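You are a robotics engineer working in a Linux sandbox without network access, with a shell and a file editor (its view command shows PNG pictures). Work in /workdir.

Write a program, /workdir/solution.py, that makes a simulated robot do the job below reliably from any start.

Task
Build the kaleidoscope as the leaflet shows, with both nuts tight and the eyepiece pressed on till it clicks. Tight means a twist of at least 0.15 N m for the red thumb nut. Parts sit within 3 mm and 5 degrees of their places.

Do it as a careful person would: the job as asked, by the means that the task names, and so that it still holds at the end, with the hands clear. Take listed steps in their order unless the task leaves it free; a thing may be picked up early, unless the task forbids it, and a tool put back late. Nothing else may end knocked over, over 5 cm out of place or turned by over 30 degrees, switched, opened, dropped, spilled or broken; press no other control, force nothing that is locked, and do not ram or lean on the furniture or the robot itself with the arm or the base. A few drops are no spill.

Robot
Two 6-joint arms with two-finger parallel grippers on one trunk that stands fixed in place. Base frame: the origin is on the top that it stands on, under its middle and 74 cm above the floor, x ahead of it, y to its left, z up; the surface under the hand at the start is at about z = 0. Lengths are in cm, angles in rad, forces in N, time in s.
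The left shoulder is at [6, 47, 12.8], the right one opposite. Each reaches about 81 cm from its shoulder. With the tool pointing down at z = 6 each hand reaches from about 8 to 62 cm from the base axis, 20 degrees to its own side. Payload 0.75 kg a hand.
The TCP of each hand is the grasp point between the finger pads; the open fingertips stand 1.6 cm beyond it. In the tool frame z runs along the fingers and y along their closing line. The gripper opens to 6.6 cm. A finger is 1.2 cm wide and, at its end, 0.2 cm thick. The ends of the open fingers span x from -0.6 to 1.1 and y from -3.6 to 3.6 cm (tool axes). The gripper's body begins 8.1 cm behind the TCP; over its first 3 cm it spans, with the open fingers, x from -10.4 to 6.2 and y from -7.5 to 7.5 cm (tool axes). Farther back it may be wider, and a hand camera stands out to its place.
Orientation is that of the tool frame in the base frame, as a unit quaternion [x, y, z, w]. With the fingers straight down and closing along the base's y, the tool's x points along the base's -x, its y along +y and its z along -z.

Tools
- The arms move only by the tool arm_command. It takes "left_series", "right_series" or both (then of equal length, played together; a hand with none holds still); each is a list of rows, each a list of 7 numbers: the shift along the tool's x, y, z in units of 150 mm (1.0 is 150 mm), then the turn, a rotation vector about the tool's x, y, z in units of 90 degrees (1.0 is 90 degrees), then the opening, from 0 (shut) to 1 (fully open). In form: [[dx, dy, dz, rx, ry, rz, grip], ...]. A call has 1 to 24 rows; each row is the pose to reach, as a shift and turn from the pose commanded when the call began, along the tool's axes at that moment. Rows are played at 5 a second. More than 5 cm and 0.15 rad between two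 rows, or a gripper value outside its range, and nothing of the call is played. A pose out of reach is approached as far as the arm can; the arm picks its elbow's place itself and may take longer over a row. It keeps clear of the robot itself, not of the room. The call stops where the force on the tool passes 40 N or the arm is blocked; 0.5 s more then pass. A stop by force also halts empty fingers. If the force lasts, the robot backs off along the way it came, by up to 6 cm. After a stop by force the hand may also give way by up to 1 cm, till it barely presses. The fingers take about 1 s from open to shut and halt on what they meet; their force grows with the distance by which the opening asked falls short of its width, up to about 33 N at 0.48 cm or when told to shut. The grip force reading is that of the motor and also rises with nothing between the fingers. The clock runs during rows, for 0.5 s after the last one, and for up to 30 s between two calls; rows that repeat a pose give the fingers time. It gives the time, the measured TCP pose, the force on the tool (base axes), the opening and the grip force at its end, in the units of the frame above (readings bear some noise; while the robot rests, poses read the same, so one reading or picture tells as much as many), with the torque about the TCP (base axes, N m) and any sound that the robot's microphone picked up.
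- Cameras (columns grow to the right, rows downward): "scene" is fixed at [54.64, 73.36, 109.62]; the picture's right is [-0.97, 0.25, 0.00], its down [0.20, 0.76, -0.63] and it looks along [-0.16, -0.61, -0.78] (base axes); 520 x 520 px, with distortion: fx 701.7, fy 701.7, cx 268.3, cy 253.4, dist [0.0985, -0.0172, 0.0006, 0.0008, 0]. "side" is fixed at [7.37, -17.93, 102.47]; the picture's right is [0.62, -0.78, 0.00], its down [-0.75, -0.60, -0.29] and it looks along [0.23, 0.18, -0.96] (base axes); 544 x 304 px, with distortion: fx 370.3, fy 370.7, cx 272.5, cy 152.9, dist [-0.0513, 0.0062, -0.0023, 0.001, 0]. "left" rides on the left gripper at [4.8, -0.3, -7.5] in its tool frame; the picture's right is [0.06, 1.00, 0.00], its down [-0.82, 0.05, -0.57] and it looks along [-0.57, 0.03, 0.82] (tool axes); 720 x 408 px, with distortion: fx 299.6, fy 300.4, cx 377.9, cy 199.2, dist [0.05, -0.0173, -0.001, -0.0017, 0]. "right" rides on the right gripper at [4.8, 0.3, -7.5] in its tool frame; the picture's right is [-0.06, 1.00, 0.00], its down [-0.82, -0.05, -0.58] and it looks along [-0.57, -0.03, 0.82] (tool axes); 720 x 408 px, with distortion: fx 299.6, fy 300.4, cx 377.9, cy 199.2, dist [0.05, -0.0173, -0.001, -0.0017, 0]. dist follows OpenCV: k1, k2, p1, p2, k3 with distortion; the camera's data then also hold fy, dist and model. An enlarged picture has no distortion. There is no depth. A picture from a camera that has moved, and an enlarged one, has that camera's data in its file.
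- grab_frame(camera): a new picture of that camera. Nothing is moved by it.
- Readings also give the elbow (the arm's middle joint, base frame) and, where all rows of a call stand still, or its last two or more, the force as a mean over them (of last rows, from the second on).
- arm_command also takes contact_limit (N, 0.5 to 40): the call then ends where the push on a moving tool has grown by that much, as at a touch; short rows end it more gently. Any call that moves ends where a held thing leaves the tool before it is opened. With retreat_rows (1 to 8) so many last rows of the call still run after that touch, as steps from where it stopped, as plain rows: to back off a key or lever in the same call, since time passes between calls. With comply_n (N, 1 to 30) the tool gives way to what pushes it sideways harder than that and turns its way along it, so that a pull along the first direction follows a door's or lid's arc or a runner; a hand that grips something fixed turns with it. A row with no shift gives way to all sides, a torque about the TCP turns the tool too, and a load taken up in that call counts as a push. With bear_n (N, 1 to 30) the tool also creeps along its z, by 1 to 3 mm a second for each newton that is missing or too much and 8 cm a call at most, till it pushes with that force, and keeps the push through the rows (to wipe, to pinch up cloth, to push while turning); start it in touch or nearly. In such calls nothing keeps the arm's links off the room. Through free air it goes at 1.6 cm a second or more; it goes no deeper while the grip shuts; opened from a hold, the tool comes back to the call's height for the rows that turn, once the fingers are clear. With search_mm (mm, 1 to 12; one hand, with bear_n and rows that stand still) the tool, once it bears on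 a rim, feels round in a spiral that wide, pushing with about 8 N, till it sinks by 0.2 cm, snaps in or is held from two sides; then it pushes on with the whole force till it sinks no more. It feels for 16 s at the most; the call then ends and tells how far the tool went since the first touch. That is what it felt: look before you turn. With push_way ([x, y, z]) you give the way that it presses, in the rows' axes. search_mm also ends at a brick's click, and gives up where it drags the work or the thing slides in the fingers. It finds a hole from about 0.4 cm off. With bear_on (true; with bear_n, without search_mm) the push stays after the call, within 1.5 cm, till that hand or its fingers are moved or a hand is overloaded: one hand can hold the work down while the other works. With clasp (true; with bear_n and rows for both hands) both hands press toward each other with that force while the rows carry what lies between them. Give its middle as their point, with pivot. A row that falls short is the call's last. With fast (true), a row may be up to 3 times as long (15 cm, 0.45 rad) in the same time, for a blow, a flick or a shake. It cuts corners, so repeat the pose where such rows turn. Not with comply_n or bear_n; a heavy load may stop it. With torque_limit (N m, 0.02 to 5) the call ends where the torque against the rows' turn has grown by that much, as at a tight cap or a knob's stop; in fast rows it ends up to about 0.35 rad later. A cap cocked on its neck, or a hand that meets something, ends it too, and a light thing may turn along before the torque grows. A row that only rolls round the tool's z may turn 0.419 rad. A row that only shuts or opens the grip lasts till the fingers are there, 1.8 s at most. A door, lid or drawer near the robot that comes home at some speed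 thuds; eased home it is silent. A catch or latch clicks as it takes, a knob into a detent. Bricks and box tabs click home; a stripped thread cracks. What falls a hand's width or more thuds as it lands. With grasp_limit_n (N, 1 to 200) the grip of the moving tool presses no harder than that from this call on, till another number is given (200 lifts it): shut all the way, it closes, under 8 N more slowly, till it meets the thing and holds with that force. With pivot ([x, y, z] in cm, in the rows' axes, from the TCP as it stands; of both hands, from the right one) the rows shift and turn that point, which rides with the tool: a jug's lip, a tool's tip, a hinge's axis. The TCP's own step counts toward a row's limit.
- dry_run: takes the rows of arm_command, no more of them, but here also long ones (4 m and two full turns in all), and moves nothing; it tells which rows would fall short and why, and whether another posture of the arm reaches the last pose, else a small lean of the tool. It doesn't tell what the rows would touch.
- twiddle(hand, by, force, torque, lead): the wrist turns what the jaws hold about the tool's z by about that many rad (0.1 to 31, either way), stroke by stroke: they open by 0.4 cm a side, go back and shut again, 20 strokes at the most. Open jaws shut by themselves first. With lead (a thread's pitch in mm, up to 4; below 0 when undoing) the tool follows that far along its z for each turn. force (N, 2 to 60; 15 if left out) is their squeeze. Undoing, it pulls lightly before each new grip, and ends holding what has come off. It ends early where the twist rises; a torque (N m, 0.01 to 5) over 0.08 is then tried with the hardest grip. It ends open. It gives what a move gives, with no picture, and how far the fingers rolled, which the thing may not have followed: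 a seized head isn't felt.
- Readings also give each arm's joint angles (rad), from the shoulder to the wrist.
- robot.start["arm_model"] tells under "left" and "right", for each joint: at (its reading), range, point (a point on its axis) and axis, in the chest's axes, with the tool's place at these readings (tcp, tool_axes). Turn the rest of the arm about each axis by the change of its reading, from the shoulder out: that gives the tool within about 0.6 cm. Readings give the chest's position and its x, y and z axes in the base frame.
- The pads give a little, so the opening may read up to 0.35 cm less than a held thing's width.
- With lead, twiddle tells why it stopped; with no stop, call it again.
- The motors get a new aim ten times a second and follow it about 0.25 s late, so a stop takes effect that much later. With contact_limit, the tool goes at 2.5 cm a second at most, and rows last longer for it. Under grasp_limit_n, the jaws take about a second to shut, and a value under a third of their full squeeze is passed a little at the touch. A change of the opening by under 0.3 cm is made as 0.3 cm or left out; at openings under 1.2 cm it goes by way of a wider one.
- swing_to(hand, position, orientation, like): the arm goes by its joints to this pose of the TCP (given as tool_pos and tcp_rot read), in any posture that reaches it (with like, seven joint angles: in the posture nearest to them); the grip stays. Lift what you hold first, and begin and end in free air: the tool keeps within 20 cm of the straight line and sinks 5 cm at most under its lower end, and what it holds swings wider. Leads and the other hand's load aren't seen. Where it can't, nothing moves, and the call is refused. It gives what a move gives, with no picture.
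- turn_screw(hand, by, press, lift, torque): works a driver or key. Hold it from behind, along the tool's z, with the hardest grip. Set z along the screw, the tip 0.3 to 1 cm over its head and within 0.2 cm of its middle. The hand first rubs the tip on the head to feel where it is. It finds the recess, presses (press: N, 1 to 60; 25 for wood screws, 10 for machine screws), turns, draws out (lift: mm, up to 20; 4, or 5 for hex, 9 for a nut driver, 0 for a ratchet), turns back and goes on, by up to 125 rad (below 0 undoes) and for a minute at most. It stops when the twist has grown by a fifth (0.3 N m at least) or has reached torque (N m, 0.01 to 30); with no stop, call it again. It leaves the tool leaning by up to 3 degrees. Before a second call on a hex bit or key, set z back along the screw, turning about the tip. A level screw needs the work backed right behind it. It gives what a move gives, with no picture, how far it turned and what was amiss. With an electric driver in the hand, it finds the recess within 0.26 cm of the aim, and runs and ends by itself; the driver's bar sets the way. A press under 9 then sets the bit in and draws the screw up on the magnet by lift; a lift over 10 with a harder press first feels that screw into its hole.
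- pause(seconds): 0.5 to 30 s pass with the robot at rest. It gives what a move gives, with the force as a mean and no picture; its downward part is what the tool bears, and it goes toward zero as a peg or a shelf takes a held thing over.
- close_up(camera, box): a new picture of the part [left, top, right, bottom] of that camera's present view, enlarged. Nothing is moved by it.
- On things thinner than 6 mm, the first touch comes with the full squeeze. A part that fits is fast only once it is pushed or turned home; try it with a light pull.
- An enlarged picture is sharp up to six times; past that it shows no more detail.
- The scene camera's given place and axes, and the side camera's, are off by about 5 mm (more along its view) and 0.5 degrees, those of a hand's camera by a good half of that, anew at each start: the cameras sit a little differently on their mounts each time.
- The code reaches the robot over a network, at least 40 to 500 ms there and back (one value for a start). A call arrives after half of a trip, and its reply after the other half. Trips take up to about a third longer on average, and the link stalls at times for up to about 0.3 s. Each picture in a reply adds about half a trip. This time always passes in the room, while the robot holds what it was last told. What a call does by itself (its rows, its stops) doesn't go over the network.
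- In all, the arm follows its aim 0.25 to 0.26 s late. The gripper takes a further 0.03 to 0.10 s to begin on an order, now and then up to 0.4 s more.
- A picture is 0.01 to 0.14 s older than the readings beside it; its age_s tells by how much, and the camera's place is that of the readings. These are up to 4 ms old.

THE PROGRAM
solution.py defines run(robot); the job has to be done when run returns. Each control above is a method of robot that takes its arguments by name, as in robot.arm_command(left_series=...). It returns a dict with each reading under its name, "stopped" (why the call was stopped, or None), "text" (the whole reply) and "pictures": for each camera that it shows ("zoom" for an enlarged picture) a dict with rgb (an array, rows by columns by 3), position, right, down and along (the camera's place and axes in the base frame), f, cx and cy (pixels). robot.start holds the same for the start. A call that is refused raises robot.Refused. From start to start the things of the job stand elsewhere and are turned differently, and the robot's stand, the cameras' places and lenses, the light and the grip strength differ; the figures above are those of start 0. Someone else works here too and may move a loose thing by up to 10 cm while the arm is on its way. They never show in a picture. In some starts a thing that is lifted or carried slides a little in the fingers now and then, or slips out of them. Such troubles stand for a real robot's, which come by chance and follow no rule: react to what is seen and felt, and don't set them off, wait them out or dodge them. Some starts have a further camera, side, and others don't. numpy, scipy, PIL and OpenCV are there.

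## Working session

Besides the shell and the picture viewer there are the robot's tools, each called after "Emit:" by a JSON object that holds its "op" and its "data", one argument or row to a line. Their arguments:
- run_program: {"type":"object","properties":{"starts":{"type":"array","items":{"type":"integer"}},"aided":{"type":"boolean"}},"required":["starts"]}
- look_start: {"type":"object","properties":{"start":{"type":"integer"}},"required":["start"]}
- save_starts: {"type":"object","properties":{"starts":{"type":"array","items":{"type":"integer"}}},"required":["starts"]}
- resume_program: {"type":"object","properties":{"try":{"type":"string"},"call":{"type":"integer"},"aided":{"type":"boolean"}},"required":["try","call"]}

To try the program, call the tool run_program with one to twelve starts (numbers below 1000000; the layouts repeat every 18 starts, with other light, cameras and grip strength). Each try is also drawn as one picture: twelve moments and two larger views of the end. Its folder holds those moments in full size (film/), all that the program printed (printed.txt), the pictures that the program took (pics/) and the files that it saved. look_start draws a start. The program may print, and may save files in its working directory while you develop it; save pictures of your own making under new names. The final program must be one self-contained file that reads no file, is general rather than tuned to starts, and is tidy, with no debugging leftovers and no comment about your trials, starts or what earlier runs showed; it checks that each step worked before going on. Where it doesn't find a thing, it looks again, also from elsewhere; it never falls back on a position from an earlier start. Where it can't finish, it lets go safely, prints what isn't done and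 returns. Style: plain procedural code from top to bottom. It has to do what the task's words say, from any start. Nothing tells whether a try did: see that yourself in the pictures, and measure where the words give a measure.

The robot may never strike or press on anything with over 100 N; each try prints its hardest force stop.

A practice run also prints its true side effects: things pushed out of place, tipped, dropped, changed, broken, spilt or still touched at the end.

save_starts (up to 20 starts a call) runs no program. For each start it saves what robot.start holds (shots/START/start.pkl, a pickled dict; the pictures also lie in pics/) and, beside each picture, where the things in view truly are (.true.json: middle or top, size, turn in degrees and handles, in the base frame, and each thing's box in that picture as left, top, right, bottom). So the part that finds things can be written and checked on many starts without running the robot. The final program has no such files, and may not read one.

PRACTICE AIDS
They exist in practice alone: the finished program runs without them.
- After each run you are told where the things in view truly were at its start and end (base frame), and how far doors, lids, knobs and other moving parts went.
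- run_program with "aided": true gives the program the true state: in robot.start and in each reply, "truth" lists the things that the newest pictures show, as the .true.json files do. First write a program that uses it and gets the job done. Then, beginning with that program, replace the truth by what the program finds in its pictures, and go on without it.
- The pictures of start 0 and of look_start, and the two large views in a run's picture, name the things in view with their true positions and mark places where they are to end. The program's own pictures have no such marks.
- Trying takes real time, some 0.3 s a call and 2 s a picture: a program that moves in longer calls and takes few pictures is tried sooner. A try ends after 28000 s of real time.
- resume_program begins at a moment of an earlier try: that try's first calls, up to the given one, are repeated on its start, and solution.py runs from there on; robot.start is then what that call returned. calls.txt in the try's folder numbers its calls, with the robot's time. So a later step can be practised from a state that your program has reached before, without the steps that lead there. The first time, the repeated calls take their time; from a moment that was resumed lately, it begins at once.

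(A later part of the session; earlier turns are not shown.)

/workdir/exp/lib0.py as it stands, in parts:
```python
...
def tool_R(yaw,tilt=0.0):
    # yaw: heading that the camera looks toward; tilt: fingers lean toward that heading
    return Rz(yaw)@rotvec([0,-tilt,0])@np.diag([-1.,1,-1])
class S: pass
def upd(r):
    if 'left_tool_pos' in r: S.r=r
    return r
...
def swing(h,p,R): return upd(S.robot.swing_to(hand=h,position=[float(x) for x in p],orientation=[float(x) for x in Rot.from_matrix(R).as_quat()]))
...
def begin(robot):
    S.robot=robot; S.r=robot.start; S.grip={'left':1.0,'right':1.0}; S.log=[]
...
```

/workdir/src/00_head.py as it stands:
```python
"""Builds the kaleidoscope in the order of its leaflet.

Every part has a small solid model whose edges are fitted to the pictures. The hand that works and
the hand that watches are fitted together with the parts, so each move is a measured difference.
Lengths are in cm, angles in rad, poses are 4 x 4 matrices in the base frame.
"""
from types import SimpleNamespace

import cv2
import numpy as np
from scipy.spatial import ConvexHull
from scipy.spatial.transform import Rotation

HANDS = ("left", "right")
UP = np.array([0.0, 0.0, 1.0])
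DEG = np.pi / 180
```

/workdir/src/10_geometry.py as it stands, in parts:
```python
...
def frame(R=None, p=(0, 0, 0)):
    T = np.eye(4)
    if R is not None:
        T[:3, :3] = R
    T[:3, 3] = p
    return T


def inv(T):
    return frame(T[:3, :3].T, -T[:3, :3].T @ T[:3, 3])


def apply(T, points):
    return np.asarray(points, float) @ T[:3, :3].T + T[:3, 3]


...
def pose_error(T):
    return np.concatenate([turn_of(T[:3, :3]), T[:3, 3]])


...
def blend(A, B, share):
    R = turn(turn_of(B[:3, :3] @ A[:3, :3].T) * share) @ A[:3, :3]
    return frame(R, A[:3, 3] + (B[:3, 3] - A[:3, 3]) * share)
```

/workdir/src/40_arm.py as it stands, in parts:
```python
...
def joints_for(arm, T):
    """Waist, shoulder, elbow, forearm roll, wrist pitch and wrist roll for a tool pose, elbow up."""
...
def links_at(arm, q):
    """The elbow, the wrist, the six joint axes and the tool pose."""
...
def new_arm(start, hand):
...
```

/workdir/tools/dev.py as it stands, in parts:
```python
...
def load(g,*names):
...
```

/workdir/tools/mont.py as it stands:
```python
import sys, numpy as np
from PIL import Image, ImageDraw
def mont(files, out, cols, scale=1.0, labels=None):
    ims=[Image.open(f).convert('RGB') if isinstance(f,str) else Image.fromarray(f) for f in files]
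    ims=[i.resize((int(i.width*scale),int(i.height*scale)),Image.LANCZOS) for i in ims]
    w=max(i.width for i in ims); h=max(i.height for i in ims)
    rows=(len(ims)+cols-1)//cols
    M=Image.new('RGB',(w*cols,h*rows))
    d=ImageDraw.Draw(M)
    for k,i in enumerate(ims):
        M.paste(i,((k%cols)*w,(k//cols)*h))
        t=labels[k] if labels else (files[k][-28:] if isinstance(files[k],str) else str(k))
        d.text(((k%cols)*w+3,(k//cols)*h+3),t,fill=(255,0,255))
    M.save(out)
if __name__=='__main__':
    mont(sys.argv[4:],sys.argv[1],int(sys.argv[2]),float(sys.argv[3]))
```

View /workdir/start0/pics/000_scene.png

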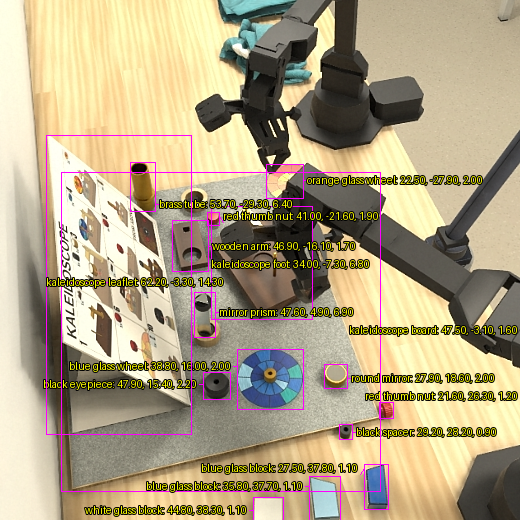

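```bash
cd /workdir; cat exp/e4.py; cat /tmp/t5.py; cat /tmp/foot0.py; ls view | head -80; cat shots/0/pics/*scene*.true.json | head -c 3500
```

```text
def read(h): return frame(Rotation.from_quat(S.r[h+'_tcp_rot']).as_matrix(),S.r[h+'_tool_pos'])
def cmd_to(h,T,hold=0,step=3.0,tag=''):
    C=S.cmd[h]; n=int(max(1,np.ceil(size(T[:3,3]-C[:3,3])/step),np.ceil(size(turn_of(C[:3,:3].T@T[:3,:3]))/0.12)))
    rows=[]
    for k in range(1,n+1):
        e=pose_error(inv(C)@blend(C,T,k/n)); rows.append([float(x) for x in [*e[3:]/15,*e[:3]/(np.pi/2),1.0]])
    rows+=[rows[-1]]*hold
    r=upd(S.robot.arm_command(**{h+'_series':rows})); S.cmd[h]=T
    S.mv.append(dict(h=h,cmd=T,read=read(h),q=r[h+'_joint angles'],t=r['t'],tag=tag,stopped=r['stopped'],force=r[h+'_contact_force']))
def run(robot):
    begin(robot); S.cmd={}; S.mv=[]
    rng=np.random.default_rng(1)
    F=A(truth('kaleidoscope foot')[0]['centre'])
    for h,sg in (('left',1),('right',-1)):
        S.cmd[h]=frame(tool_R(-0.5*sg),[25,35*sg,28]); swing(h,S.cmd[h][:3,3],S.cmd[h][:3,:3])
    for h,sg in (('left',1),('right',-1)):
        arm=new_arm(robot.start,h); n=0; home=S.cmd[h]
        while n<26:
            yaw=rng.uniform(-2.6,2.6); el=rng.uniform(15,75); dist=rng.uniform(20,34)
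            p,R=look_pose(F+[0,0,-1]+rng.normal(0,1.5,3),yaw,el,dist); R=R@turn([rng.normal(0,.15),0,0]); T=frame(R,p); q=joints_for(arm,T)
            if p[2]<17 or p[0]>38 or p[0]<12 or q[2]<.5 or not .4<q[4]<2.0 or abs(q[3])>1.5 or abs(q[5])>2.6: continue
            if any((lambda T:T[0,3]>44 and T[2,3]<30)(T@frame(None,o)) for o in([-11,0,-12],[6,0,-8])): continue
            if n and abs(q[5]-q5)>1.6: continue
            q5=q[5]; n+=1
            cmd_to(h,T,tag='big')
            pic=grab(h,'cal'); S.log[-1]['mv']=len(S.mv)-1
            zoom(h,[378-170,170-96,378+170,170+96],'cal')
        p,R=look_pose(F+[0,0,-1],-0.9*sg,55,21); T=frame(R,p)
        cmd_to(h,blend(S.cmd[h],frame(tool_R(0),[28,10*sg,25]),1)); cmd_to(h,T,tag='big')
        for k in range(70):
            amp=[0.1,0.3,0.8][k%3 if k<45 else 0]
            N=S.cmd[h]@small_pose(np.concatenate([rng.normal(0,amp*0.03,3),rng.normal(0,amp,3)]))
            N=blend(N,T,0.1)
            cmd_to(h,N,hold=[0,3][k%2],tag='walk')
            if k<24: zoom(h,[378-200,170-113,378+200,170+113],'walk'); S.log[-1]['mv']=len(S.mv)-1
            if k%10==9: cmd_to(h,N,hold=8,tag='rest')
        cmd_to(h,home,tag='big')
    save(); pickle.dump((S.mv,{k:v for k,v in robot.start.items() if k!='pictures'}),open('mv.pkl','wb'))
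from dev import *
load(globals(),'00','10','40')
res,D=pickle.load(open('/tmp/res.pkl','rb'))
def jac(arm,q):
    el,wr,ax,T=links_at(arm,q); pts=np.array([arm.shoulder,arm.shoulder,el,wr,wr,wr])
    R=T[:3,:3]; return np.vstack([R.T@ax.T,R.T@np.cross(ax,T[:3,3]-pts).T])
def torque(arm,q):
    el,wr,ax,T=links_at(arm,q); pts=np.array([arm.shoulder,arm.shoulder,el,wr,wr,wr])
    ms=[(0.8,(arm.shoulder+2*el)/3,1),(0.73,el+(wr-el)*.55,2),(0.8,apply(T,[-1.0,0,-11]),5)]
    return np.array([sum(m*ax[j]@np.cross(c-pts[j],-UP)*.0981 for m,c,k in ms if k>=j) for j in range(6)])
for run,F in (('006_start13',frame(turn(UP*-90*DEG),[31,1,1])),('006_start11',frame(turn(UP*-88*DEG),[29.9,.5,1]))):
  mv,start=pickle.load(open(f'runs/{run}/mv.pkl','rb'))
  for h in HANDS:
    arm=new_arm(start,h)
    R=[r for r in res if r['run']==run and r['h']==h]
    for mode in ('off','off+mount','+foot','+sag','+dir','+gsign'):
        rows=[];ys=[];Ws=[]
        for r in R:
            q=joints_for(arm,r['read']); J=jac(arm,q); e=pose_error(inv(r['read'])@r['true'])
            qc=joints_for(arm,mv[r['mv']]['cmd']); qp=joints_for(arm,mv[r['mv']-1]['read']) if r['mv'] else q
            tq=torque(arm,q)
            cols=[J]; sg=[np.ones(6)*3*DEG]
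            if mode!='off': cols.append(np.eye(6)); sg.append([.3*DEG]*3+[.1]*3)
            if mode[0]=='+': cols.append(adjoint(inv(r['read'])@F)); sg.append([.1*DEG,.1*DEG,.4*DEG,.1,.1,.05])
            if mode in('+sag','+dir','+gsign'): cols.append(J*tq); sg.append(np.ones(6)*.5*DEG)
            if mode in('+dir',): cols.append(J*np.sign(q-qp)*(np.abs(q-qp)>.004)); sg.append(np.ones(6)*.3*DEG)
            if mode in('+gsign',): cols.append(J*np.tanh(tq/.03)); sg.append(np.ones(6)*.3*DEG)
            rows.append(np.hstack(cols)); ys.append(e); Ws.append(np.linalg.inv(r['cov']*2+np.diag(([.08*DEG]*3+[.03]*3))**2)*(1 if r['tag']=='cal' else .3))
        sg=np.concatenate(sg); H=np.diag(sg**-2.); b=0
        for A,y,W in zip(rows,ys,Ws): H=H+A.T@W@A; b=b+A.T@W@y
        x=np.linalg.solve(H,b); E=np.array([y-A@x for A,y in zip(rows,ys)]); E[:,:3]/=DEG
        print(run[-2:],h,mode,'rms',E[:26].std(0).round(2),E[26:].std(0).round(2),'off',(x[:6]/DEG).round(2),'mount',((x[6:9]/DEG).round(2),x[9:12].round(2)) if mode=='+sag' else '',(x[18:]/DEG).round(2) if len(x)>18 else '')
from dev import *
load(globals(),'00','10','20','30')
PIXEL_SHIFT=0.5
def likeness(c,s): return np.ones(c.shape[:-1])
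D=dict(L=9.8,W=6.5,H=2.2,rx=0.2,rr=1.96,ax=-4.0,ar=0.3,at=9.0,px=6.8,fr=1.6,fh=0.25,pr=1.1,p0=2.75,p1=8.2,pw=1.4,pz0=8.6,pz1=9.0,gw=0.6,gz=10.2,sr=0.3,st=11.5,ch=0.1)
def foot(D):
    d=SimpleNamespace(**D); s=new_shape()
    add_box(s,[-d.L,-d.W,0],[d.L,d.W,d.H],1)
    add_circle(s,d.rr,d.H,[0,1],[-1,0],1,(d.rx,0))
    add_lathe(s,[(d.ar,d.H),(d.ar,d.at-d.ch),(d.ar-d.ch,d.at),(0,d.at)],2,(d.ax,0),unseen=(1,))
    add_lathe(s,[(d.fr,d.H),(d.fr,d.H+d.fh),(d.pr,d.H+d.fh+.3),(d.pr,d.pz0)],2,(d.px,0))
    add_box(s,[d.p0,-d.pw,d.pz0],[d.p1,d.pw,d.pz1],2)
    add_box(s,[d.px-d.gw,-d.gw,d.pz1],[d.px+d.gw,d.gw,d.gz],2,floor=False)
    add_lathe(s,[(d.sr,d.gz),(d.sr,d.st-d.ch),(d.sr-d.ch,d.st),(0,d.st)],2,(d.px,0),unseen=(1,))
    return s
m1.png
m2.png
{"time_s": 0.0, "things": [{"name": "kaleidoscope foot", "centre": [34.0, -7.3, 6.8], "size": [19.6, 13.0, 11.5], "yaw": -75.0, "tilt": 0, "foot_top_z": [1.0, 12.5], "box": [211, 206, 312, 319]}, {"name": "round mirror", "centre": [27.9, 18.6, 2.0], "size": [3.8, 3.8, 1.9], "yaw": 133.0, "tilt": 0, "foot_top_z": [1.0, 2.9], "box": [324, 364, 347, 388]}, {"name": "black spacer", "centre": [29.2, 28.2, 0.9], "size": [1.8, 1.8, 1.8], "yaw": -79.0, "tilt": 0, "foot_top_z": [0.0, 1.8], "box": [339, 424, 352, 439]}, {"name": "blue glass wheel", "centre": [38.8, 16.0, 2.0], "size": [11.4, 11.4, 2.0], "yaw": -91.0, "tilt": 0, "foot_top_z": [1.0, 3.0], "box": [237, 349, 303, 409]}, {"name": "orange glass wheel", "centre": [22.5, -27.9, 2.0], "size": [11.4, 11.4, 2.0], "yaw": -57.0, "tilt": 0, "foot_top_z": [1.0, 3.0], "box": [266, 164, 303, 198]}, {"name": "wooden arm", "centre": [46.9, -16.1, 1.7], "size": [11.2, 5.2, 1.4], "yaw": -91.0, "tilt": 0, "foot_top_z": [1.0, 2.4], "box": [172, 220, 208, 271]}, {"name": "brass tube", "centre": [53.7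, -29.3, 6.4], "size": [4.4, 4.4, 10.8], "yaw": -91.0, "tilt": 0, "foot_top_z": [1.0, 11.8], "box": [130, 162, 155, 211]}, {"name": "mirror prism", "centre": [47.6, 4.9, 6.9], "size": [2.9, 2.9, 11.8], "yaw": -91.0, "tilt": 0, "foot_top_z": [1.0, 12.8], "box": [194, 292, 215, 337]}, {"name": "red thumb nut", "centre": [21.6, 26.3, 1.2], "size": [2.4, 2.4, 1.8], "yaw": 90.0, "tilt": 90, "foot_top_z": [-0.5, 2.9], "box": [379, 402, 393, 418]}, {"name": "red thumb nut", "centre": [41.0, -21.6, 1.9], "size": [2.4, 2.4, 1.8], "yaw": -37.0, "tilt": 0, "foot_top_z": [1.0, 2.8], "box": [207, 212, 219, 225]}, {"name": "black eyepiece", "centre": [47.9, 15.4, 2.2], "size": [4.3, 4.3, 2.3], "yaw": 178.0, "tilt": 0, "foot_top_z": [1.0, 3.3], "box": [203, 372, 230, 399]}, {"name": "kaleidoscope board", "centre": [47.5, -3.1, 1.6], "size": [60.0, 50.0, 3.2], "yaw": -91.0, "tilt": 0, "foot_top_z": [0.0, 3.2], "box": [61, 172, 380, 491]}, {"name": "blue glass block", "centre": [35.8, 37.7, 1.1], "size": [6.4, 3.9, 2.2], "yaw": -100.0, "tilt": 0, "foot_top_z": [0.0, 2.2], "box": [309, 476, 340, 523]}, {"name": "blue glass block", "centre": [27.5, 37.8, 1.1], "size": [6.2, 2.9, 2.2], "yaw": 75.0, "tilt": 0, "foot_top_z": [0.0, 2.2], "box": [364, 464, 388, 509]}, {"name": "kaleidoscope leaflet", "centre": [62.2, -3.3, 14.3], "size": [42.0, 19.3, 26.5], "yaw": -91.0, "tilt": 0, "foot_top_z": [1.0, 27.5], "box": [46, 135, 191, 434]}, {"name": "white glass block", "centre": [44.8, 38.3, 1.1], "size": [5.2, 4.5, 2.2], "yaw": -105.0, "tilt": 0, "foot_top_z": [0.0, 2.2], "box": [253, 497, 283, 523]}]}
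```

```bash
cd /workdir; cat > /tmp/p1.py <<'E'
from dev import *
load(globals(),'00','10','40')
from scipy.optimize import least_squares
def torque(arm,q):
    el,wr,ax,T=links_at(arm,q); pts=np.array([arm.shoulder,arm.shoulder,el,wr,wr,wr])
    ms=[(0.8,(arm.shoulder+2*el)/3,1),(0.73,el+(wr-el)*.55,2),(0.8,apply(T,[-1.0,0,-11]),5)]
    return np.array([sum(m*ax[j]@np.cross(c-pts[j],-UP)*.0981 for m,c,k in ms if k>=j) for j in range(6)])
for run in ('006_start13','006_start11'):
  mv,start=pickle.load(open(f'runs/{run}/mv.pkl','rb'))
  for h in HANDS:
    arm=new_arm(start,h); M=[m for m in mv if m['h']==h]
    qc=np.array([joints_for(arm,m['cmd']) for m in M]); qr=np.array([joints_for(arm,m['read']) for m in M]); tq=np.array([torque(arm,q) for q in qr])
    paths=[None]+[np.array([joints_for(arm,blend(M[i-1]['cmd'],M[i]['cmd'],s)) for s in np.linspace(0,1,12)]) for i in range(1,len(M))]
    print(run,h)
    for j in range(6):
        def pred(x):
            out=[]
            for i in range(1,len(M)):
                q=qr[i-1,j]; c=x[0]+x[1]*tq[i,j]; d=x[2]+x[3]*abs(tq[i,j])
                for p in paths[i][:,j]: q=np.clip(q,p+(c-d)*DEG,p+(c+d)*DEG)
                out.append((q-qr[i,j])/DEG)
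            return np.array(out)
        r=least_squares(lambda x:np.concatenate([pred(x),[x[1]*.05,x[3]*.05]]),[np.mean(qr[:,j]-qc[:,j])/DEG,0,.2,0],loss='soft_l1',f_scale=.1)
        e=pred(r.x); big=np.array([m['tag']=='big' for m in M[1:]])
        print(' j',j,r.x.round(3),'rms big %.3f small %.3f'%(e[big].std(),e[~big].std()),'tq',tq[:,j].min().round(2),tq[:,j].max().round(2))
E
./py /tmp/p1.py
```

```text
006_start13 left
 j 0 [-0.014  0.     0.149  0.   ] rms big 0.111 small 0.082 tq 0.0 0.0
 j 1 [ 0.272  0.111 -0.038  0.124] rms big 0.134 small 0.094 tq 2.22 7.96
 j 2 [ 2.128 -0.46   2.271 -0.495] rms big 0.270 small 0.134 tq 3.38 3.81
 j 3 [0.042 0.764 0.191 0.67 ] rms big 0.154 small 0.104 tq -0.28 0.26
 j 4 [-0.123  0.905  0.241 -0.569] rms big 0.185 small 0.166 tq -0.11 0.28
 j 5 [0.02  2.224 0.277 2.523] rms big 0.142 small 0.144 tq -0.03 0.04
006_start13 right
 j 0 [0.043 0.    0.123 0.   ] rms big 0.104 small 0.092 tq 0.0 0.0
 j 1 [0.408 0.081 0.008 0.115] rms big 0.105 small 0.075 tq 2.22 8.28
 j 2 [ 3.885 -0.929  1.685 -0.344] rms big 0.212 small 0.181 tq 3.39 3.78
 j 3 [-0.091  0.975  0.183  0.221] rms big 0.130 small 0.128 tq -0.31 0.22
 j 4 [-0.156  1.818  0.314 -0.678] rms big 0.161 small 0.155 tq -0.11 0.24
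 j 5 [ 0.012  0.304  0.207 -1.225] rms big 0.166 small 0.135 tq -0.02 0.02
006_start11 left
 j 0 [-0.003  0.     0.167  0.   ] rms big 0.103 small 0.067 tq 0.0 0.0
 j 1 [-0.235  0.189  0.568  0.035] rms big 0.170 small 0.090 tq 2.22 7.94
 j 2 [ 1.126 -0.175 -1.467  0.576] rms big 0.260 small 0.146 tq 3.39 3.81
 j 3 [0.075 0.834 0.174 0.235] rms big 0.166 small 0.092 tq -0.28 0.25
 j 4 [-0.076  1.217  0.262 -0.49 ] rms big 0.194 small 0.159 tq -0.11 0.28
 j 5 [0.035 2.694 0.264 0.143] rms big 0.150 small 0.135 tq -0.03 0.04
006_start11 right
 j 0 [0.003 0.    0.175 0.   ] rms big 0.097 small 0.070 tq 0.0 0.0
 j 1 [ 0.39   0.085 -0.028  0.116] rms big 0.182 small 0.086 tq 2.19 8.15
 j 2 [ 3.991 -0.981  0.721 -0.081] rms big 0.297 small 0.158 tq 3.41 3.73
 j 3 [-0.044  1.236  0.246 -0.191] rms big 0.167 small 0.102 tq -0.31 0.22
 j 4 [-0.074  1.447  0.27   0.011] rms big 0.206 small 0.159 tq -0.11 0.22
 j 5 [-0.006 -0.689  0.251 -0.636] rms big 0.170 small 0.165 tq -0.02 0.02
```

```bash
cd /workdir; cat > tools/mk.sh <<'E'
#!/bin/bash
# usage: mk.sh file1 file2 ... -> solution.py
cd /workdir; cat "$@" > solution.py; python3 -c "import ast;ast.parse(open('solution.py').read())"
E
chmod +x tools/mk.sh
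cat > exp/e5.py <<'E'

def read(h): return frame(Rotation.from_quat(S.r[h+'_tcp_rot']).as_matrix(),S.r[h+'_tool_pos'])
def both(Q,hold=0,tag=''):
    ser={}
    for h in HANDS:
        T=links_at(S.arm[h],Q[h])[3]; e=pose_error(inv(S.cmd[h])@T)
        ser[h+'_series']=[[float(x) for x in [*e[3:]/15,*e[:3]/(np.pi/2),1.0]]]*(1+hold); S.cmd[h]=T
    r=upd(S.robot.arm_command(**ser))
    S.mv.append(dict(tag=tag,t=r['t'],hold=hold,**{h:(Q[h].copy(),joints_for(S.arm[h],read(h)),r[h+'_joint angles']) for h in HANDS}))
    return r
def run(robot):
    begin(robot); S.cmd={}; S.mv=[]; S.arm={h:new_arm(robot.start,h) for h in HANDS}
    S.cmd['left']=frame(tool_R(-1.0),[32,12,20]); S.cmd['right']=frame(tool_R(0.6),[30,-25,12])
    for h in HANDS: r=swing(h,S.cmd[h][:3,3],S.cmd[h][:3,:3])
    print(r['text'])
    Q0={h:joints_for(S.arm[h],S.cmd[h]) for h in HANDS}
    seq=list(np.arange(0,2.01,.2))+list(np.arange(1.8,-2.01,-.2))+list(np.arange(-1.8,.01,.2))
    for a in seq: both({h:Q0[h]+a*DEG*np.array([.4,1,1,.6,.6,.6]) for h in HANDS},tag='ramp')
    for a in (2.5,-2.5):
        both({h:Q0[h]+a*DEG*np.array([.4,1,1,.6,.6,.6]) for h in HANDS},tag='step')
        for k in range(5): both({h:Q0[h]+a*DEG*np.array([.4,1,1,.6,.6,.6]) for h in HANDS},tag='rest',hold=[0,0,3,8,20][k])
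        r=upd(robot.pause(seconds=10)); S.mv.append(dict(tag='pause',t=r['t'],hold=0,**{h:(S.mv[-1][h][0],joints_for(S.arm[h],read(h)),r[h+'_joint angles']) for h in HANDS}))
    r=robot.grab_frame(camera='left'); print(list(r.keys()), r['text'])
    r=robot.dry_run(right_series=[[0,0,.1,0,0,0,1]]); print(r['text'])
    r=upd(robot.arm_command(right_series=[[0,0,k*.2,0,0,0,0] for k in range(1,6)],contact_limit=3)); print(r['text'],r['stopped'])
    r=upd(robot.arm_command(right_series=[[0,0,0,0,0,0,0]])); print(r['text'],r['stopped'])
    r=upd(robot.arm_command(right_series=[[0,0,-.2,0,0,0,0]])); print(r['text'],r['stopped'])
    pickle.dump(S.mv,open('mv.pkl','wb'))
E
tools/mk.sh src/00_head.py src/10_geometry.py src/40_arm.py exp/lib0.py exp/e5.py
```

```text
(no output)
```

Emit:
{"op": "run_program", "data": {
  "starts": [13],
  "aided": true
}}

```text
start 13: the program crashed; ended at 66 s after 51 calls; force stops 0; side effects: none; picture: runs/007_start13/film.png
truly, at the start (base frame, cm): kaleidoscope foot middle [31.0, 1.0, 6.8], turned -90.0 degrees; round mirror middle [42.8, -0.2, 2.0], turned 73.0 degrees; black spacer middle [18.1, 14.2, 1.9], turned 45.0 degrees; blue glass wheel middle [33.5, 20.0, 2.0], turned -90.0 degrees; orange glass wheel middle [25.0, -18.0, 2.0], turned -90.0 degrees; wooden arm middle [42.0, -12.0, 1.7], turned -90.0 degrees; brass tube middle [24.4, -40.2, 2.0], turned -9.0 degrees; mirror prism middle [42.5, 9.0, 6.9], turned -90.0 degrees; red thumb nut middle [19.5, -7.3, 1.9], turned -150.0 degrees; red thumb nut middle [15.4, 8.5, 1.2], turned -89.0 degrees; black eyepiece middle [43.2, 29.5, 2.2], turned -86.0 degrees; kaleidoscope board middle [42.5, 1.0, 1.6], turned -90.0 degrees; kaleidoscope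 leaflet middle [57.2, 1.0, 14.3], turned -90.0 degrees; blue glass block middle [30.8, 37.7, 1.1], turned -100.0 degrees; blue glass block middle [22.5, 37.8, 1.1], turned 75.0 degrees; white glass block middle [39.8, 38.3, 1.1], turned -105.0 degrees
truly, at the end (base frame, cm): kaleidoscope foot middle [31.0, 1.0, 6.8], turned -90.0 degrees; round mirror middle [42.8, -0.2, 2.0], turned 73.0 degrees; black spacer middle [18.1, 14.2, 1.9], turned 45.0 degrees; blue glass wheel middle [33.5, 20.0, 2.0], turned -90.0 degrees; orange glass wheel middle [25.0, -18.0, 2.0], turned -90.0 degrees; wooden arm middle [42.0, -12.0, 1.7], turned -90.0 degrees; brass tube middle [24.4, -40.2, 2.0], turned -9.0 degrees; mirror prism middle [42.5, 9.0, 6.9], turned -90.0 degrees; red thumb nut middle [19.5, -7.3, 1.9], turned -150.0 degrees; red thumb nut middle [15.4, 8.5, 1.2], turned -89.0 degrees; black eyepiece middle [43.2, 29.5, 2.2], turned -86.0 degrees; kaleidoscope board middle [42.5, 1.0, 1.6], turned -90.0 degrees; kaleidoscope leaflet middle [57.2, 1.0, 14.3], turned -90.0 degrees; blue glass block middle [30.8, 37.7, 1.1], turned -100.0 degrees; white glass block middle [39.8, 38.3, 1.1], turned -105.0 degrees; blue glass block middle [22.5, 37.8, 1.1], turned 75.0 degrees
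t: 3.4
left_tool_pos: [31.99, 11.82, 18.76]
left_tcp_rot: [0.478, 0.878, 0.008, -0.016]
left_contact_force: [4.3, -5.3, 2.0]
left_ft_torque: [0.04, 0.08, 0.02]
left_finger_gap: 6.6
left_gripper_force: 0.1
left_joint angles: [0.935, 0.297, 0.0, 1.309, 0.0, 1.573, -0.063]
left_elbow: [14.59, 35.41, 39.79]
right_tool_pos: [29.89, -25.06, 11.27]
right_tcp_rot: [-0.294, 0.956, -0.006, -0.013]
right_contact_force: [2.6, 3.8, -0.3]
right_ft_torque: [-0.11, 0.07, 0.01]
right_finger_gap: 6.6
right_gripper_force: 0.1
right_joint angles: [0.742, -0.019, 0.0, 1.99, 0.002, 1.201, 0.145]
right_elbow: [10.0, -43.39, 42.9]
chest position: [0.0, 0.01, 12.79]
chest axes: [[1.0, 0.0, 0.0], [0.0, 1.0, 0.0], [0.0, 0.0, 1.0]]
Traceback (most recent call last):
  File "solution.py", line 224, in run
    both({h:Q0[h]+a*DEG*np.array([.4,1,1,.6,.6,.6]) for h in HANDS},tag='step')
    ~~~~^^^^^^^^^^^^^^^^^^^^^^^^^^^^^^^^^^^^^^^^^^^^^^^^^^^^^^^^^^^^^^^^^^^^^^^
  File "solution.py", line 212, in both
    r=upd(S.robot.arm_command(**ser))
          ~~~~~~~~~~~~~~~~~~~^^^^^^^
Refused: row 1 steps farther than a row can; nothing moved
```

```bash
cd /workdir; python3 - <<'E'
s=open('exp/e5.py').read()
s=s.replace("ser[h+'_series']=[[float(x) for x in [*e[3:]/15,*e[:3]/(np.pi/2),1.0]]]*(1+hold)","ser[h+'_series']=[[float(x) for x in [*e[3:]/15*f,*e[:3]/(np.pi/2)*f,1.0]] for f in ([1/3,2/3] if tag=='step' else [])+[1]*(1+hold)]")
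s=s.replace("    print(r['text'])\n    Q0","    Q0")
s=s.replace("print(r['text'],r['stopped'])","print([l for l in r['text'].split('\\n') if not l.startswith(('left','chest'))],r['stopped'])")
s=s.replace("print(list(r.keys()), r['text'])","print(list(r.keys()))")
open('exp/e5.py','w').write(s)
E
tools/mk.sh src/00_head.py src/10_geometry.py src/40_arm.py exp/lib0.py exp/e5.py
```

```text
(no output)
```

Emit:
{"op": "run_program", "data": {
  "starts": [13],
  "aided": true
}}

```text
start 13: the program ran to its end; ended at 98 s after 62 calls; force stops 0; side effects: none; picture: runs/008_start13/film.png
truly, at the start (base frame, cm): kaleidoscope foot middle [31.0, 1.0, 6.8], turned -90.0 degrees; round mirror middle [42.8, -0.2, 2.0], turned 73.0 degrees; black spacer middle [18.1, 14.2, 1.9], turned 45.0 degrees; blue glass wheel middle [33.5, 20.0, 2.0], turned -90.0 degrees; orange glass wheel middle [25.0, -18.0, 2.0], turned -90.0 degrees; wooden arm middle [42.0, -12.0, 1.7], turned -90.0 degrees; brass tube middle [24.4, -40.2, 2.0], turned -9.0 degrees; mirror prism middle [42.5, 9.0, 6.9], turned -90.0 degrees; red thumb nut middle [19.5, -7.3, 1.9], turned -150.0 degrees; red thumb nut middle [15.4, 8.5, 1.2], turned -89.0 degrees; black eyepiece middle [43.2, 29.5, 2.2], turned -86.0 degrees; kaleidoscope board middle [42.5, 1.0, 1.6], turned -90.0 degrees; kaleidoscope leaflet middle [57.2, 1.0, 14.3], turned -90.0 degrees; blue glass block middle [30.8, 37.7, 1.1], turned -100.0 degrees; blue glass block middle [22.5, 37.8, 1.1], turned 75.0 degrees; white glass block middle [39.8, 38.3, 1.1], turned -105.0 degrees
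truly, at the end (base frame, cm): kaleidoscope foot middle [31.0, 1.0, 6.8], turned -90.0 degrees; round mirror middle [42.8, -0.2, 2.0], turned 73.0 degrees; black spacer middle [18.1, 14.2, 1.9], turned 46.0 degrees; blue glass wheel middle [33.5, 20.0, 2.0], turned -90.0 degrees; orange glass wheel middle [25.0, -18.0, 2.0], turned -90.0 degrees; wooden arm middle [42.0, -12.0, 1.7], turned -90.0 degrees; brass tube middle [24.4, -40.2, 2.0], turned -9.0 degrees; mirror prism middle [42.5, 9.0, 6.9], turned -90.0 degrees; red thumb nut middle [19.5, -7.3, 1.9], turned -150.0 degrees; red thumb nut middle [15.4, 8.5, 1.2], turned -89.0 degrees; black eyepiece middle [43.2, 29.5, 2.2], turned -86.0 degrees; kaleidoscope board middle [42.5, 1.0, 1.6], turned -90.0 degrees; kaleidoscope leaflet middle [57.2, 1.0, 14.3], turned -90.0 degrees; blue glass block middle [30.8, 37.7, 1.1], turned -100.0 degrees; white glass block middle [39.8, 38.3, 1.1], turned -105.0 degrees; blue glass block middle [22.5, 37.8, 1.1], turned 75.0 degrees
['stopped', 'text', 'taken', 'truth', 'pictures']
every row is in reach
['t: 95.5', 'right_tool_pos: [32.96, -23.97, 2.7]', 'right_tcp_rot: [-0.305, 0.951, 0.011, 0.052]', 'right_contact_force: [-1.0, -1.2, 0.7]', 'right_ft_torque: [0.11, -0.08, 0.0]', 'right_finger_gap: 0.0', 'right_gripper_force: 24.5', 'right_joint angles: [0.719, 0.145, 0.0, 2.115, -0.03, 0.777, 0.117]', 'right_elbow: [13.71, -40.29, 41.6]', "right joints allow a turn about the tool's z of: [2.793, -3.142]", "stopped in row 5 (right hand): the force on the tool changed by as much as was asked; the commanded pose now lies on the row's line, as far along as the tool got"] stopped in row 5 (right hand): the force on the tool changed by as much as was asked; the commanded pose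 now lies on the row's line, as far along as the tool got
['t: 96.5', 'right_tool_pos: [32.95, -23.98, 2.7]', 'right_tcp_rot: [-0.305, 0.951, 0.011, 0.052]', 'right_contact_force: [0.0, -0.1, 0.0]', 'right_mean force: [-0.22, 0.03, -0.41]', 'right_ft_torque: [0.06, -0.04, -0.02]', 'right_finger_gap: 0.0', 'right_gripper_force: 24.4', 'right_joint angles: [0.717, 0.145, 0.0, 2.115, -0.03, 0.778, 0.117]', 'right_elbow: [13.71, -40.29, 41.6]', "right joints allow a turn about the tool's z of: [2.793, -3.142]"] None
['t: 97.4', 'right_tool_pos: [32.48, -24.46, 4.92]', 'right_tcp_rot: [-0.304, 0.952, 0.007, 0.044]', 'right_contact_force: [0.3, -0.2, -2.6]', 'right_ft_torque: [0.08, -0.07, 0.01]', 'right_finger_gap: 0.0', 'right_gripper_force: 23.9', 'right_joint angles: [0.717, 0.089, 0.0, 2.098, -0.03, 0.869, 0.117]', 'right_elbow: [12.5, -41.4, 42.19]', "right joints allow a turn about the tool's z of: [2.793, -3.142]"] None
```

```bash
cd /workdir; cat > /tmp/p2.py <<'E'
from dev import *
load(globals(),'00','10','40')
mv=pickle.load(open('runs/008_start13/mv.pkl','rb'))
import matplotlib
E
./py /tmp/p2.py 2>&1 | tail -1
cat > /tmp/p2.py <<'E'
from dev import *
load(globals(),'00','10','40')
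mv=pickle.load(open('runs/008_start13/mv.pkl','rb'))
np.set_printoptions(precision=2,suppress=True,linewidth=200,formatter={'float':lambda x:'%5.2f'%x})
q0=mv[0]['left'][0];q1=mv[0]['right'][0]
for m in mv:
    print('%-5s %5.1f'%(m['tag'],m['t']),'c%5.1f'%((m['left'][0]-q0)[1]/DEG),'L',(m['left'][1]-q0)/DEG,'R',(m['right'][1]-q1)/DEG)
E
./py /tmp/p2.py
```

```text
ModuleNotFoundError: No module named 'matplotlib'
ramp    4.4 c  0.0 L [-0.14  1.79 -0.03 -0.05  0.24 -0.31] R [ 0.04  1.26  0.03 -0.04  0.24 -0.01]
ramp    5.3 c  0.2 L [-0.16  1.72  0.44  0.27 -0.02 -0.18] R [ 0.08  1.29  0.21 -0.04  0.29  0.03]
ramp    6.3 c  0.4 L [ 0.01  1.63  0.66  0.28  0.11 -0.01] R [ 0.07  1.20  0.48  0.29  0.21 -0.10]
ramp    7.3 c  0.6 L [ 0.11  1.60  0.73  0.30  0.32  0.19] R [ 0.28  1.21  0.77  0.29  0.17  0.22]
ramp    8.3 c  0.8 L [ 0.22  1.69  0.88  0.31  0.34  0.46] R [ 0.15  1.19  0.91  0.46  0.36  0.53]
ramp    9.2 c  1.0 L [ 0.28  1.63  0.90  0.42  0.42  0.36] R [ 0.48  1.22  1.13  0.30  0.31  0.91]
ramp   10.2 c  1.2 L [ 0.43  1.61  1.20  0.44  0.40  0.51] R [ 0.40  1.34  1.31  0.69  0.22  0.79]
ramp   11.2 c  1.4 L [ 0.47  1.77  1.37  0.67  0.68  0.54] R [ 0.39  1.55  1.35  0.79  0.70  0.75]
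ramp   12.1 c  1.6 L [ 0.43  1.88  1.62  0.94  0.83  0.54] R [ 0.52  1.83  1.78  0.89  0.97  0.80]
ramp   13.1 c  1.8 L [ 0.52  2.02  2.09  1.03  0.87  0.63] R [ 0.59  1.94  1.85  0.90  1.04  0.87]
ramp   14.0 c  2.0 L [ 0.62  2.36  2.05  1.04  1.19  1.24] R [ 0.70  2.20  2.05  1.29  1.04  0.82]
ramp   15.0 c  1.8 L [ 0.62  2.47  2.10  0.99  1.13  1.24] R [ 0.79  2.25  2.17  1.08  0.97  1.09]
ramp   15.9 c  1.6 L [ 0.61  2.42  1.94  1.04  1.23  1.23] R [ 0.74  2.25  2.17  1.08  0.97  1.05]
ramp   16.9 c  1.4 L [ 0.60  2.46  1.86  1.00  1.02  0.81] R [ 0.74  2.29  2.04  0.96  1.11  0.99]
ramp   17.8 c  1.2 L [ 0.60  2.48  1.83  0.69  0.90  0.82] R [ 0.42  2.30  1.82  1.04  1.03  0.63]
ramp   18.8 c  1.0 L [ 0.59  2.50  1.60  0.72  0.74  0.71] R [ 0.48  2.22  1.63  0.61  0.71  0.76]
ramp   19.8 c  0.8 L [ 0.38  2.42  1.27  0.68  0.65  0.51] R [ 0.43  2.07  1.45  0.39  0.63  0.68]
ramp   20.8 c  0.6 L [ 0.37  2.40  1.07  0.42  0.61  0.45] R [ 0.32  2.00  1.07  0.39  0.57  0.47]
ramp   21.8 c  0.4 L [ 0.23  2.24  0.95  0.34  0.49  0.31] R [ 0.26  1.81  1.02  0.05  0.46  0.40]
ramp   22.8 c  0.2 L [ 0.23  1.89  0.83  0.31  0.19  0.31] R [ 0.22  1.36  0.87  0.12  0.13  0.22]
ramp   23.7 c  0.0 L [ 0.21  1.67  0.78 -0.06  0.17  0.30] R [-0.05  1.34  0.57  0.11  0.19 -0.05]
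ramp   24.7 c -0.2 L [ 0.02  1.49  0.50  0.07  0.06  0.11] R [ 0.04  1.15  0.54 -0.21  0.05  0.06]
ramp   25.6 c -0.4 L [-0.09  1.24  0.32  0.05 -0.02 -0.00] R [-0.08  0.78  0.41 -0.08 -0.27 -0.11]
ramp   26.6 c -0.6 L [-0.03  1.17 -0.08 -0.48 -0.05  0.07] R [-0.15  0.81  0.22 -0.30 -0.27 -0.10]
ramp   27.5 c -0.8 L [-0.10  0.76 -0.17 -0.46 -0.42 -0.51] R [-0.16  0.39  0.12 -0.33 -0.62 -0.10]
ramp   28.4 c -1.0 L [-0.28  0.66 -0.29 -0.46 -0.46 -0.60] R [-0.31  0.38 -0.30 -0.48 -0.50 -0.66]
ramp   29.4 c -1.2 L [-0.31  0.41 -0.34 -0.53 -0.82 -0.63] R [-0.24  0.30 -0.53 -0.80 -0.56 -0.59]
ramp   30.4 c -1.4 L [-0.37  0.38 -0.54 -0.84 -0.74 -0.68] R [-0.51 -0.21 -0.62 -0.77 -0.73 -0.87]
ramp   31.3 c -1.6 L [-0.34  0.25 -0.88 -1.01 -0.73 -0.65] R [-0.52 -0.29 -0.68 -1.04 -0.86 -0.82]
ramp   32.2 c -1.8 L [-0.51 -0.07 -0.90 -0.96 -1.01 -0.83] R [-0.70 -0.58 -0.85 -0.95 -1.06 -1.04]
ramp   33.2 c -2.0 L [-0.70 -0.14 -1.42 -1.01 -0.83 -1.02] R [-0.63 -0.61 -1.15 -1.27 -1.10 -0.96]
ramp   34.2 c -1.8 L [-0.67 -0.28 -1.34 -1.03 -1.29 -0.94] R [-0.72 -0.72 -1.17 -1.09 -1.18 -1.11]
ramp   35.1 c -1.6 L [-0.69 -0.26 -1.35 -1.07 -0.93 -0.95] R [-0.68 -0.71 -1.19 -1.09 -1.16 -1.07]
ramp   36.1 c -1.4 L [-0.65 -0.33 -1.27 -1.17 -0.73 -0.98] R [-0.68 -0.65 -1.22 -0.88 -0.78 -1.04]
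ramp   37.1 c -1.2 L [-0.55 -0.38 -0.95 -1.07 -0.95 -0.87] R [-0.58 -0.76 -0.96 -0.84 -0.82 -0.81]
ramp   38.0 c -1.0 L [-0.55 -0.33 -0.85 -0.70 -0.80 -0.86] R [-0.55 -0.72 -0.63 -0.69 -0.88 -0.83]
ramp   39.0 c -0.8 L [-0.56 -0.30 -0.63 -0.60 -0.75 -0.88] R [-0.47 -0.71 -0.56 -0.60 -0.74 -0.31]
ramp   39.9 c -0.6 L [-0.34 -0.24 -0.46 -0.54 -0.57 -0.66] R [-0.43 -0.47 -0.40 -0.23 -0.67 -0.41]
ramp   40.9 c -0.4 L [-0.26 -0.22 -0.17 -0.59 -0.52 -0.58] R [-0.22 -0.38 -0.16 -0.41 -0.54 -0.02]
ramp   41.8 c -0.2 L [-0.19  0.19 -0.00 -0.26 -0.18 -0.51] R [-0.18 -0.14  0.00 -0.04 -0.48  0.03]
ramp   42.8 c  0.0 L [-0.14  0.41  0.06 -0.19 -0.05  0.21] R [-0.17  0.33  0.09 -0.01 -0.16 -0.09]
step   44.1 c  2.5 L [ 0.82  2.64  2.55  1.39  1.32  1.06] R [ 0.85  2.65  2.51  1.44  1.35  1.38]
rest   45.1 c  2.5 L [ 0.84  2.75  2.63  1.41  1.38  1.09] R [ 0.88  2.62  2.64  1.44  1.26  1.37]
rest   46.1 c  2.5 L [ 0.85  2.74  2.70  1.41  1.32  1.09] R [ 0.88  2.60  2.68  1.44  1.23  1.37]
rest   47.6 c  2.5 L [ 0.86  2.66  2.86  1.41  1.24  1.15] R [ 0.89  2.63  2.75  1.49  1.25  1.36]
rest   50.2 c  2.5 L [ 0.83  2.78  2.83  1.47  1.31  1.12] R [ 0.86  2.65  2.80  1.55  1.28  1.30]
rest   55.1 c  2.5 L [ 0.88  2.78  2.96  1.43  1.29  1.17] R [ 0.88  2.76  2.80  1.49  1.32  1.34]
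pause  65.9 c  2.5 L [ 0.84  2.92  2.97  1.58  1.33  1.12] R [ 0.85  2.83  2.86  1.60  1.39  1.27]
step   67.2 c -2.5 L [-0.82 -0.76 -1.62 -1.18 -1.24 -1.24] R [-0.90 -1.47 -1.23 -1.40 -1.61 -1.44]
rest   68.2 c -2.5 L [-0.83 -0.87 -1.55 -1.18 -1.46 -1.26] R [-0.88 -1.50 -1.41 -1.50 -1.61 -1.38]
rest   69.1 c -2.5 L [-0.84 -0.89 -1.65 -1.18 -1.34 -1.26] R [-0.87 -1.46 -1.49 -1.50 -1.57 -1.38]
rest   70.7 c -2.5 L [-0.87 -0.90 -1.75 -1.13 -1.33 -1.30] R [-0.89 -1.50 -1.55 -1.50 -1.47 -1.39]
rest   73.2 c -2.5 L [-0.86 -0.94 -1.83 -1.18 -1.36 -1.23] R [-0.87 -1.57 -1.60 -1.60 -1.56 -1.35]
rest   78.2 c -2.5 L [-0.86 -1.09 -1.84 -1.34 -1.41 -1.24] R [-1.01 -1.66 -1.61 -1.41 -1.66 -1.55]
pause  88.9 c -2.5 L [-0.85 -1.33 -1.89 -1.45 -1.42 -1.23] R [-0.99 -1.74 -1.78 -1.51 -1.62 -1.54]
```

```bash
cd /workdir; cat > /tmp/p2.py <<'E'
from dev import *
load(globals(),'00','10','40')
mv=pickle.load(open('runs/008_start13/mv.pkl','rb'))
np.set_printoptions(precision=2,suppress=True,linewidth=200,formatter={'float':lambda x:'%5.2f'%x})
q0=mv[0]['left'][1];a0=np.array(mv[0]['left'][2])
for m in mv[:16]:
    print('%-5s %5.1f'%(m['tag'],m['t']),'L',(m['left'][1]-q0)/DEG,'J',(np.array(m['left'][2])-a0)[[0,1,3,4,5,6]]/DEG)
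E
./py /tmp/p2.py; ./py /tmp/t5.py | grep -E "sag|dir"
```

```text
ramp    4.4 L [ 0.00  0.00  0.00  0.00  0.00  0.00] J [ 0.00  0.00  0.00  0.00  0.00  0.00]
ramp    5.3 L [-0.02 -0.07  0.47  0.31 -0.26  0.13] J [ 0.00 -0.11  0.63 -0.29 -0.40 -0.06]
ramp    6.3 L [ 0.15 -0.16  0.69  0.33 -0.13  0.30] J [-0.11 -0.23  0.63 -0.40 -0.11 -0.29]
ramp    7.3 L [ 0.25 -0.19  0.76  0.34  0.09  0.50] J [-0.23 -0.23  0.74 -0.40  0.11 -0.40]
ramp    8.3 L [ 0.36 -0.11  0.91  0.36  0.11  0.76] J [-0.29 -0.23  0.92 -0.40  0.00 -0.57]
ramp    9.2 L [ 0.42 -0.16  0.94  0.46  0.18  0.66] J [-0.40 -0.23  1.03 -0.63  0.11 -0.57]
ramp   10.2 L [ 0.57 -0.19  1.23  0.48  0.17  0.81] J [-0.52 -0.23  1.20 -0.63  0.23 -0.80]
ramp   11.2 L [ 0.61 -0.02  1.40  0.71  0.44  0.84] J [-0.52  0.00  1.43 -0.80  0.52 -0.80]
ramp   12.1 L [ 0.57  0.08  1.65  0.99  0.59  0.85] J [-0.52  0.06  1.60 -1.09  0.63 -0.80]
ramp   13.1 L [ 0.66  0.23  2.12  1.08  0.63  0.94] J [-0.69  0.17  2.12 -1.09  0.63 -0.86]
ramp   14.0 L [ 0.76  0.56  2.08  1.09  0.95  1.55] J [-0.80  0.46  2.12 -1.09  0.80 -1.49]
ramp   15.0 L [ 0.76  0.68  2.13  1.04  0.89  1.54] J [-0.80  0.57  2.12 -1.09  0.92 -1.49]
ramp   15.9 L [ 0.75  0.62  1.98  1.08  1.00  1.54] J [-0.80  0.57  1.95 -1.09  1.03 -1.49]
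ramp   16.9 L [ 0.74  0.67  1.90  1.05  0.78  1.11] J [-0.69  0.57  1.95 -1.09  0.69 -0.97]
ramp   17.8 L [ 0.74  0.68  1.86  0.74  0.66  1.13] J [-0.69  0.57  1.95 -0.80  0.63 -0.97]
ramp   18.8 L [ 0.73  0.70  1.63  0.77  0.51  1.02] J [-0.69  0.57  1.72 -0.80  0.40 -0.97]
13 left +sag rms [0.12 0.13 0.12 0.04 0.03 0.04] [0.04 0.12 0.04 0.03 0.01 0.04] off [-0.87 -0.04 -0.72  3.26  0.85 -1.8 ] mount (array([ 0.06,  0.24, -0.02]), array([-0.08, -0.02,  0.16])) [ 0.    0.01  0.2  -0.11  0.02  0.  ]
13 left +dir rms [0.11 0.13 0.1  0.04 0.03 0.04] [0.05 0.13 0.07 0.02 0.01 0.03] off [-0.86  0.09 -0.86  3.27  0.88 -1.8 ] mount  [ 0.   -0.    0.22 -0.01 -0.05 -0.04 -0.    0.04  0.06  0.04  0.01  0.06]
13 right +sag rms [0.11 0.11 0.12 0.05 0.04 0.04] [0.07 0.06 0.04 0.02 0.02 0.03] off [ 0.42  0.09 -1.08 -0.55 -0.35  2.21] mount (array([-0.05,  0.13,  0.02]), array([-0.04,  0.01,  0.03])) [ 0.    0.02  0.27 -0.56 -0.16 -0.38]
13 right +dir rms [0.1  0.11 0.09 0.04 0.04 0.03] [0.07 0.07 0.06 0.02 0.02 0.03] off [ 0.38  0.34 -1.27 -0.49 -0.34  2.15] mount  [ 0.    0.    0.3  -0.43 -0.21 -0.16 -0.03  0.05  0.05  0.02  0.03  0.05]
11 left +sag rms [0.14 0.14 0.1  0.04 0.04 0.04] [0.11 0.33 0.06 0.06 0.03 0.07] off [ 1.83 -0.39  0.03 -4.43 -0.19  0.2 ] mount (array([0.05, 0.29, 0.  ]), array([-0.05, -0.03, -0.03])) [ 0.    0.03  0.2  -0.41 -0.41 -0.19]
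11 left +dir rms [0.14 0.13 0.09 0.05 0.03 0.04] [0.12 0.33 0.07 0.06 0.03 0.07] off [ 1.83 -0.35 -0.05 -4.42 -0.16  0.2 ] mount  [ 0.    0.03  0.2  -0.29 -0.44 -0.22  0.    0.02  0.04  0.05  0.02  0.04]
11 right +sag rms [0.11 0.17 0.14 0.04 0.05 0.04] [0.05 0.06 0.06 0.01 0.01 0.01] off [ 0.6   0.2   0.06 -1.25  0.   -2.83] mount (array([-0.06,  0.27, -0.03]), array([-0.05,  0.02,  0.  ])) [ 0.    0.01 -0.01 -0.52 -0.49 -0.38]
11 right +dir rms [0.11 0.16 0.11 0.04 0.04 0.03] [0.07 0.06 0.08 0.01 0.02 0.02] off [ 0.57  0.28 -0.13 -1.21 -0.   -2.89] mount  [ 0.    0.    0.02 -0.19 -0.58 -0.18 -0.02  0.    0.03  0.07  0.01  0.05]
```

```bash
cd /workdir; cat > /tmp/p2.py <<'E'
from dev import *
load(globals(),'00','10','40')
mv=pickle.load(open('runs/008_start13/mv.pkl','rb'))
start=pickle.load(open('shots/13/start.pkl','rb'))
np.set_printoptions(precision=2,suppress=True,linewidth=200,formatter={'float':lambda x:'%5.2f'%x})
for h in HANDS:
    arm=new_arm(start,h); M=mv[17:31]
    d=np.array([m[h][1]-m[h][0] for m in M]); print(h,(d.mean(0)/DEG),d.std(0)/DEG)
    print(np.corrcoef(d.T))
    E=np.array([pose_error(inv(links_at(arm,m[h][0]+d.mean(0))[3])@links_at(arm,m[h][1])[3]) for m in M]); E[:,:3]/=DEG; E[:,3:]*=10
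    print(E.T); print(E.std(0))
E
./py /tmp/p2.py
```

```text
left [ 0.16  1.72  0.69  0.09  0.17  0.18] [ 0.06  0.09  0.13  0.11  0.12  0.12]
[[ 1.00  0.00  0.29 -0.74 -0.22  0.34]
 [ 0.00  1.00 -0.37 -0.27  0.70  0.32]
 [ 0.29 -0.37  1.00  0.14 -0.67  0.06]
 [-0.74 -0.27  0.14  1.00 -0.20 -0.35]
 [-0.22  0.70 -0.67 -0.20  1.00  0.38]
 [ 0.34  0.32  0.06 -0.35  0.38  1.00]]
[[ 0.03 -0.01 -0.12  0.15 -0.10 -0.20  0.21  0.05 -0.05 -0.11  0.10  0.14 -0.02 -0.08]
 [-0.05  0.06 -0.18  0.03 -0.00  0.01  0.01 -0.34 -0.07 -0.21  0.15  0.21  0.12  0.24]
 [-0.06 -0.02  0.02  0.07  0.11  0.15  0.20 -0.27 -0.13 -0.09 -0.05 -0.02  0.02  0.06]
 [-0.59 -0.40 -0.46  0.40  0.15  0.41 -0.17 -0.36  0.07 -0.16  0.32  0.23  0.45  0.17]
 [-0.28 -0.60  0.31 -0.15 -0.14 -0.03 -0.31  0.25 -0.18  0.41 -0.09  0.61  0.44 -0.14]
 [-0.56  0.14 -0.57  0.08 -0.21 -0.47 -0.53 -1.57 -0.39  0.00  1.30  1.12  1.14  0.51]]
[ 0.12  0.16  0.12  0.34  0.33  0.77]
right [ 0.10  1.32  0.75  0.02  0.09  0.12] [ 0.07  0.11  0.14  0.10  0.10  0.12]
[[ 1.00  0.29  0.14 -0.49 -0.15  0.58]
 [ 0.29  1.00 -0.43 -0.54  0.73  0.05]
 [ 0.14 -0.43  1.00  0.24 -0.69  0.39]
 [-0.49 -0.54  0.24  1.00 -0.60 -0.21]
 [-0.15  0.73 -0.69 -0.60  1.00 -0.40]
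 [ 0.58  0.05  0.39 -0.21 -0.40  1.00]]
[[-0.01  0.21 -0.02 -0.10  0.12 -0.15 -0.01 -0.14 -0.08  0.12 -0.05  0.11 -0.09  0.10]
 [-0.07  0.05 -0.32 -0.04  0.08 -0.18  0.17 -0.17  0.03  0.16 -0.07  0.16  0.04  0.17]
 [ 0.01 -0.04 -0.07  0.01 -0.01  0.08  0.16  0.25 -0.14 -0.17 -0.09 -0.04  0.04  0.01]
 [-1.09 -0.36 -0.69 -0.69  0.18 -0.06  0.41  0.20 -0.22 -0.11  0.16  0.92  0.80  0.60]
 [ 0.06 -0.62  0.22 -0.45 -0.27  0.34  0.04  0.71  0.28  0.49 -0.15 -0.33 -0.23  0.05]
 [-0.89 -0.15 -1.26 -0.72  0.16 -0.49  0.91  0.10  0.13  0.67 -0.57  0.78  0.38  0.90]]
[ 0.11  0.14  0.11  0.56  0.36  0.67]
```

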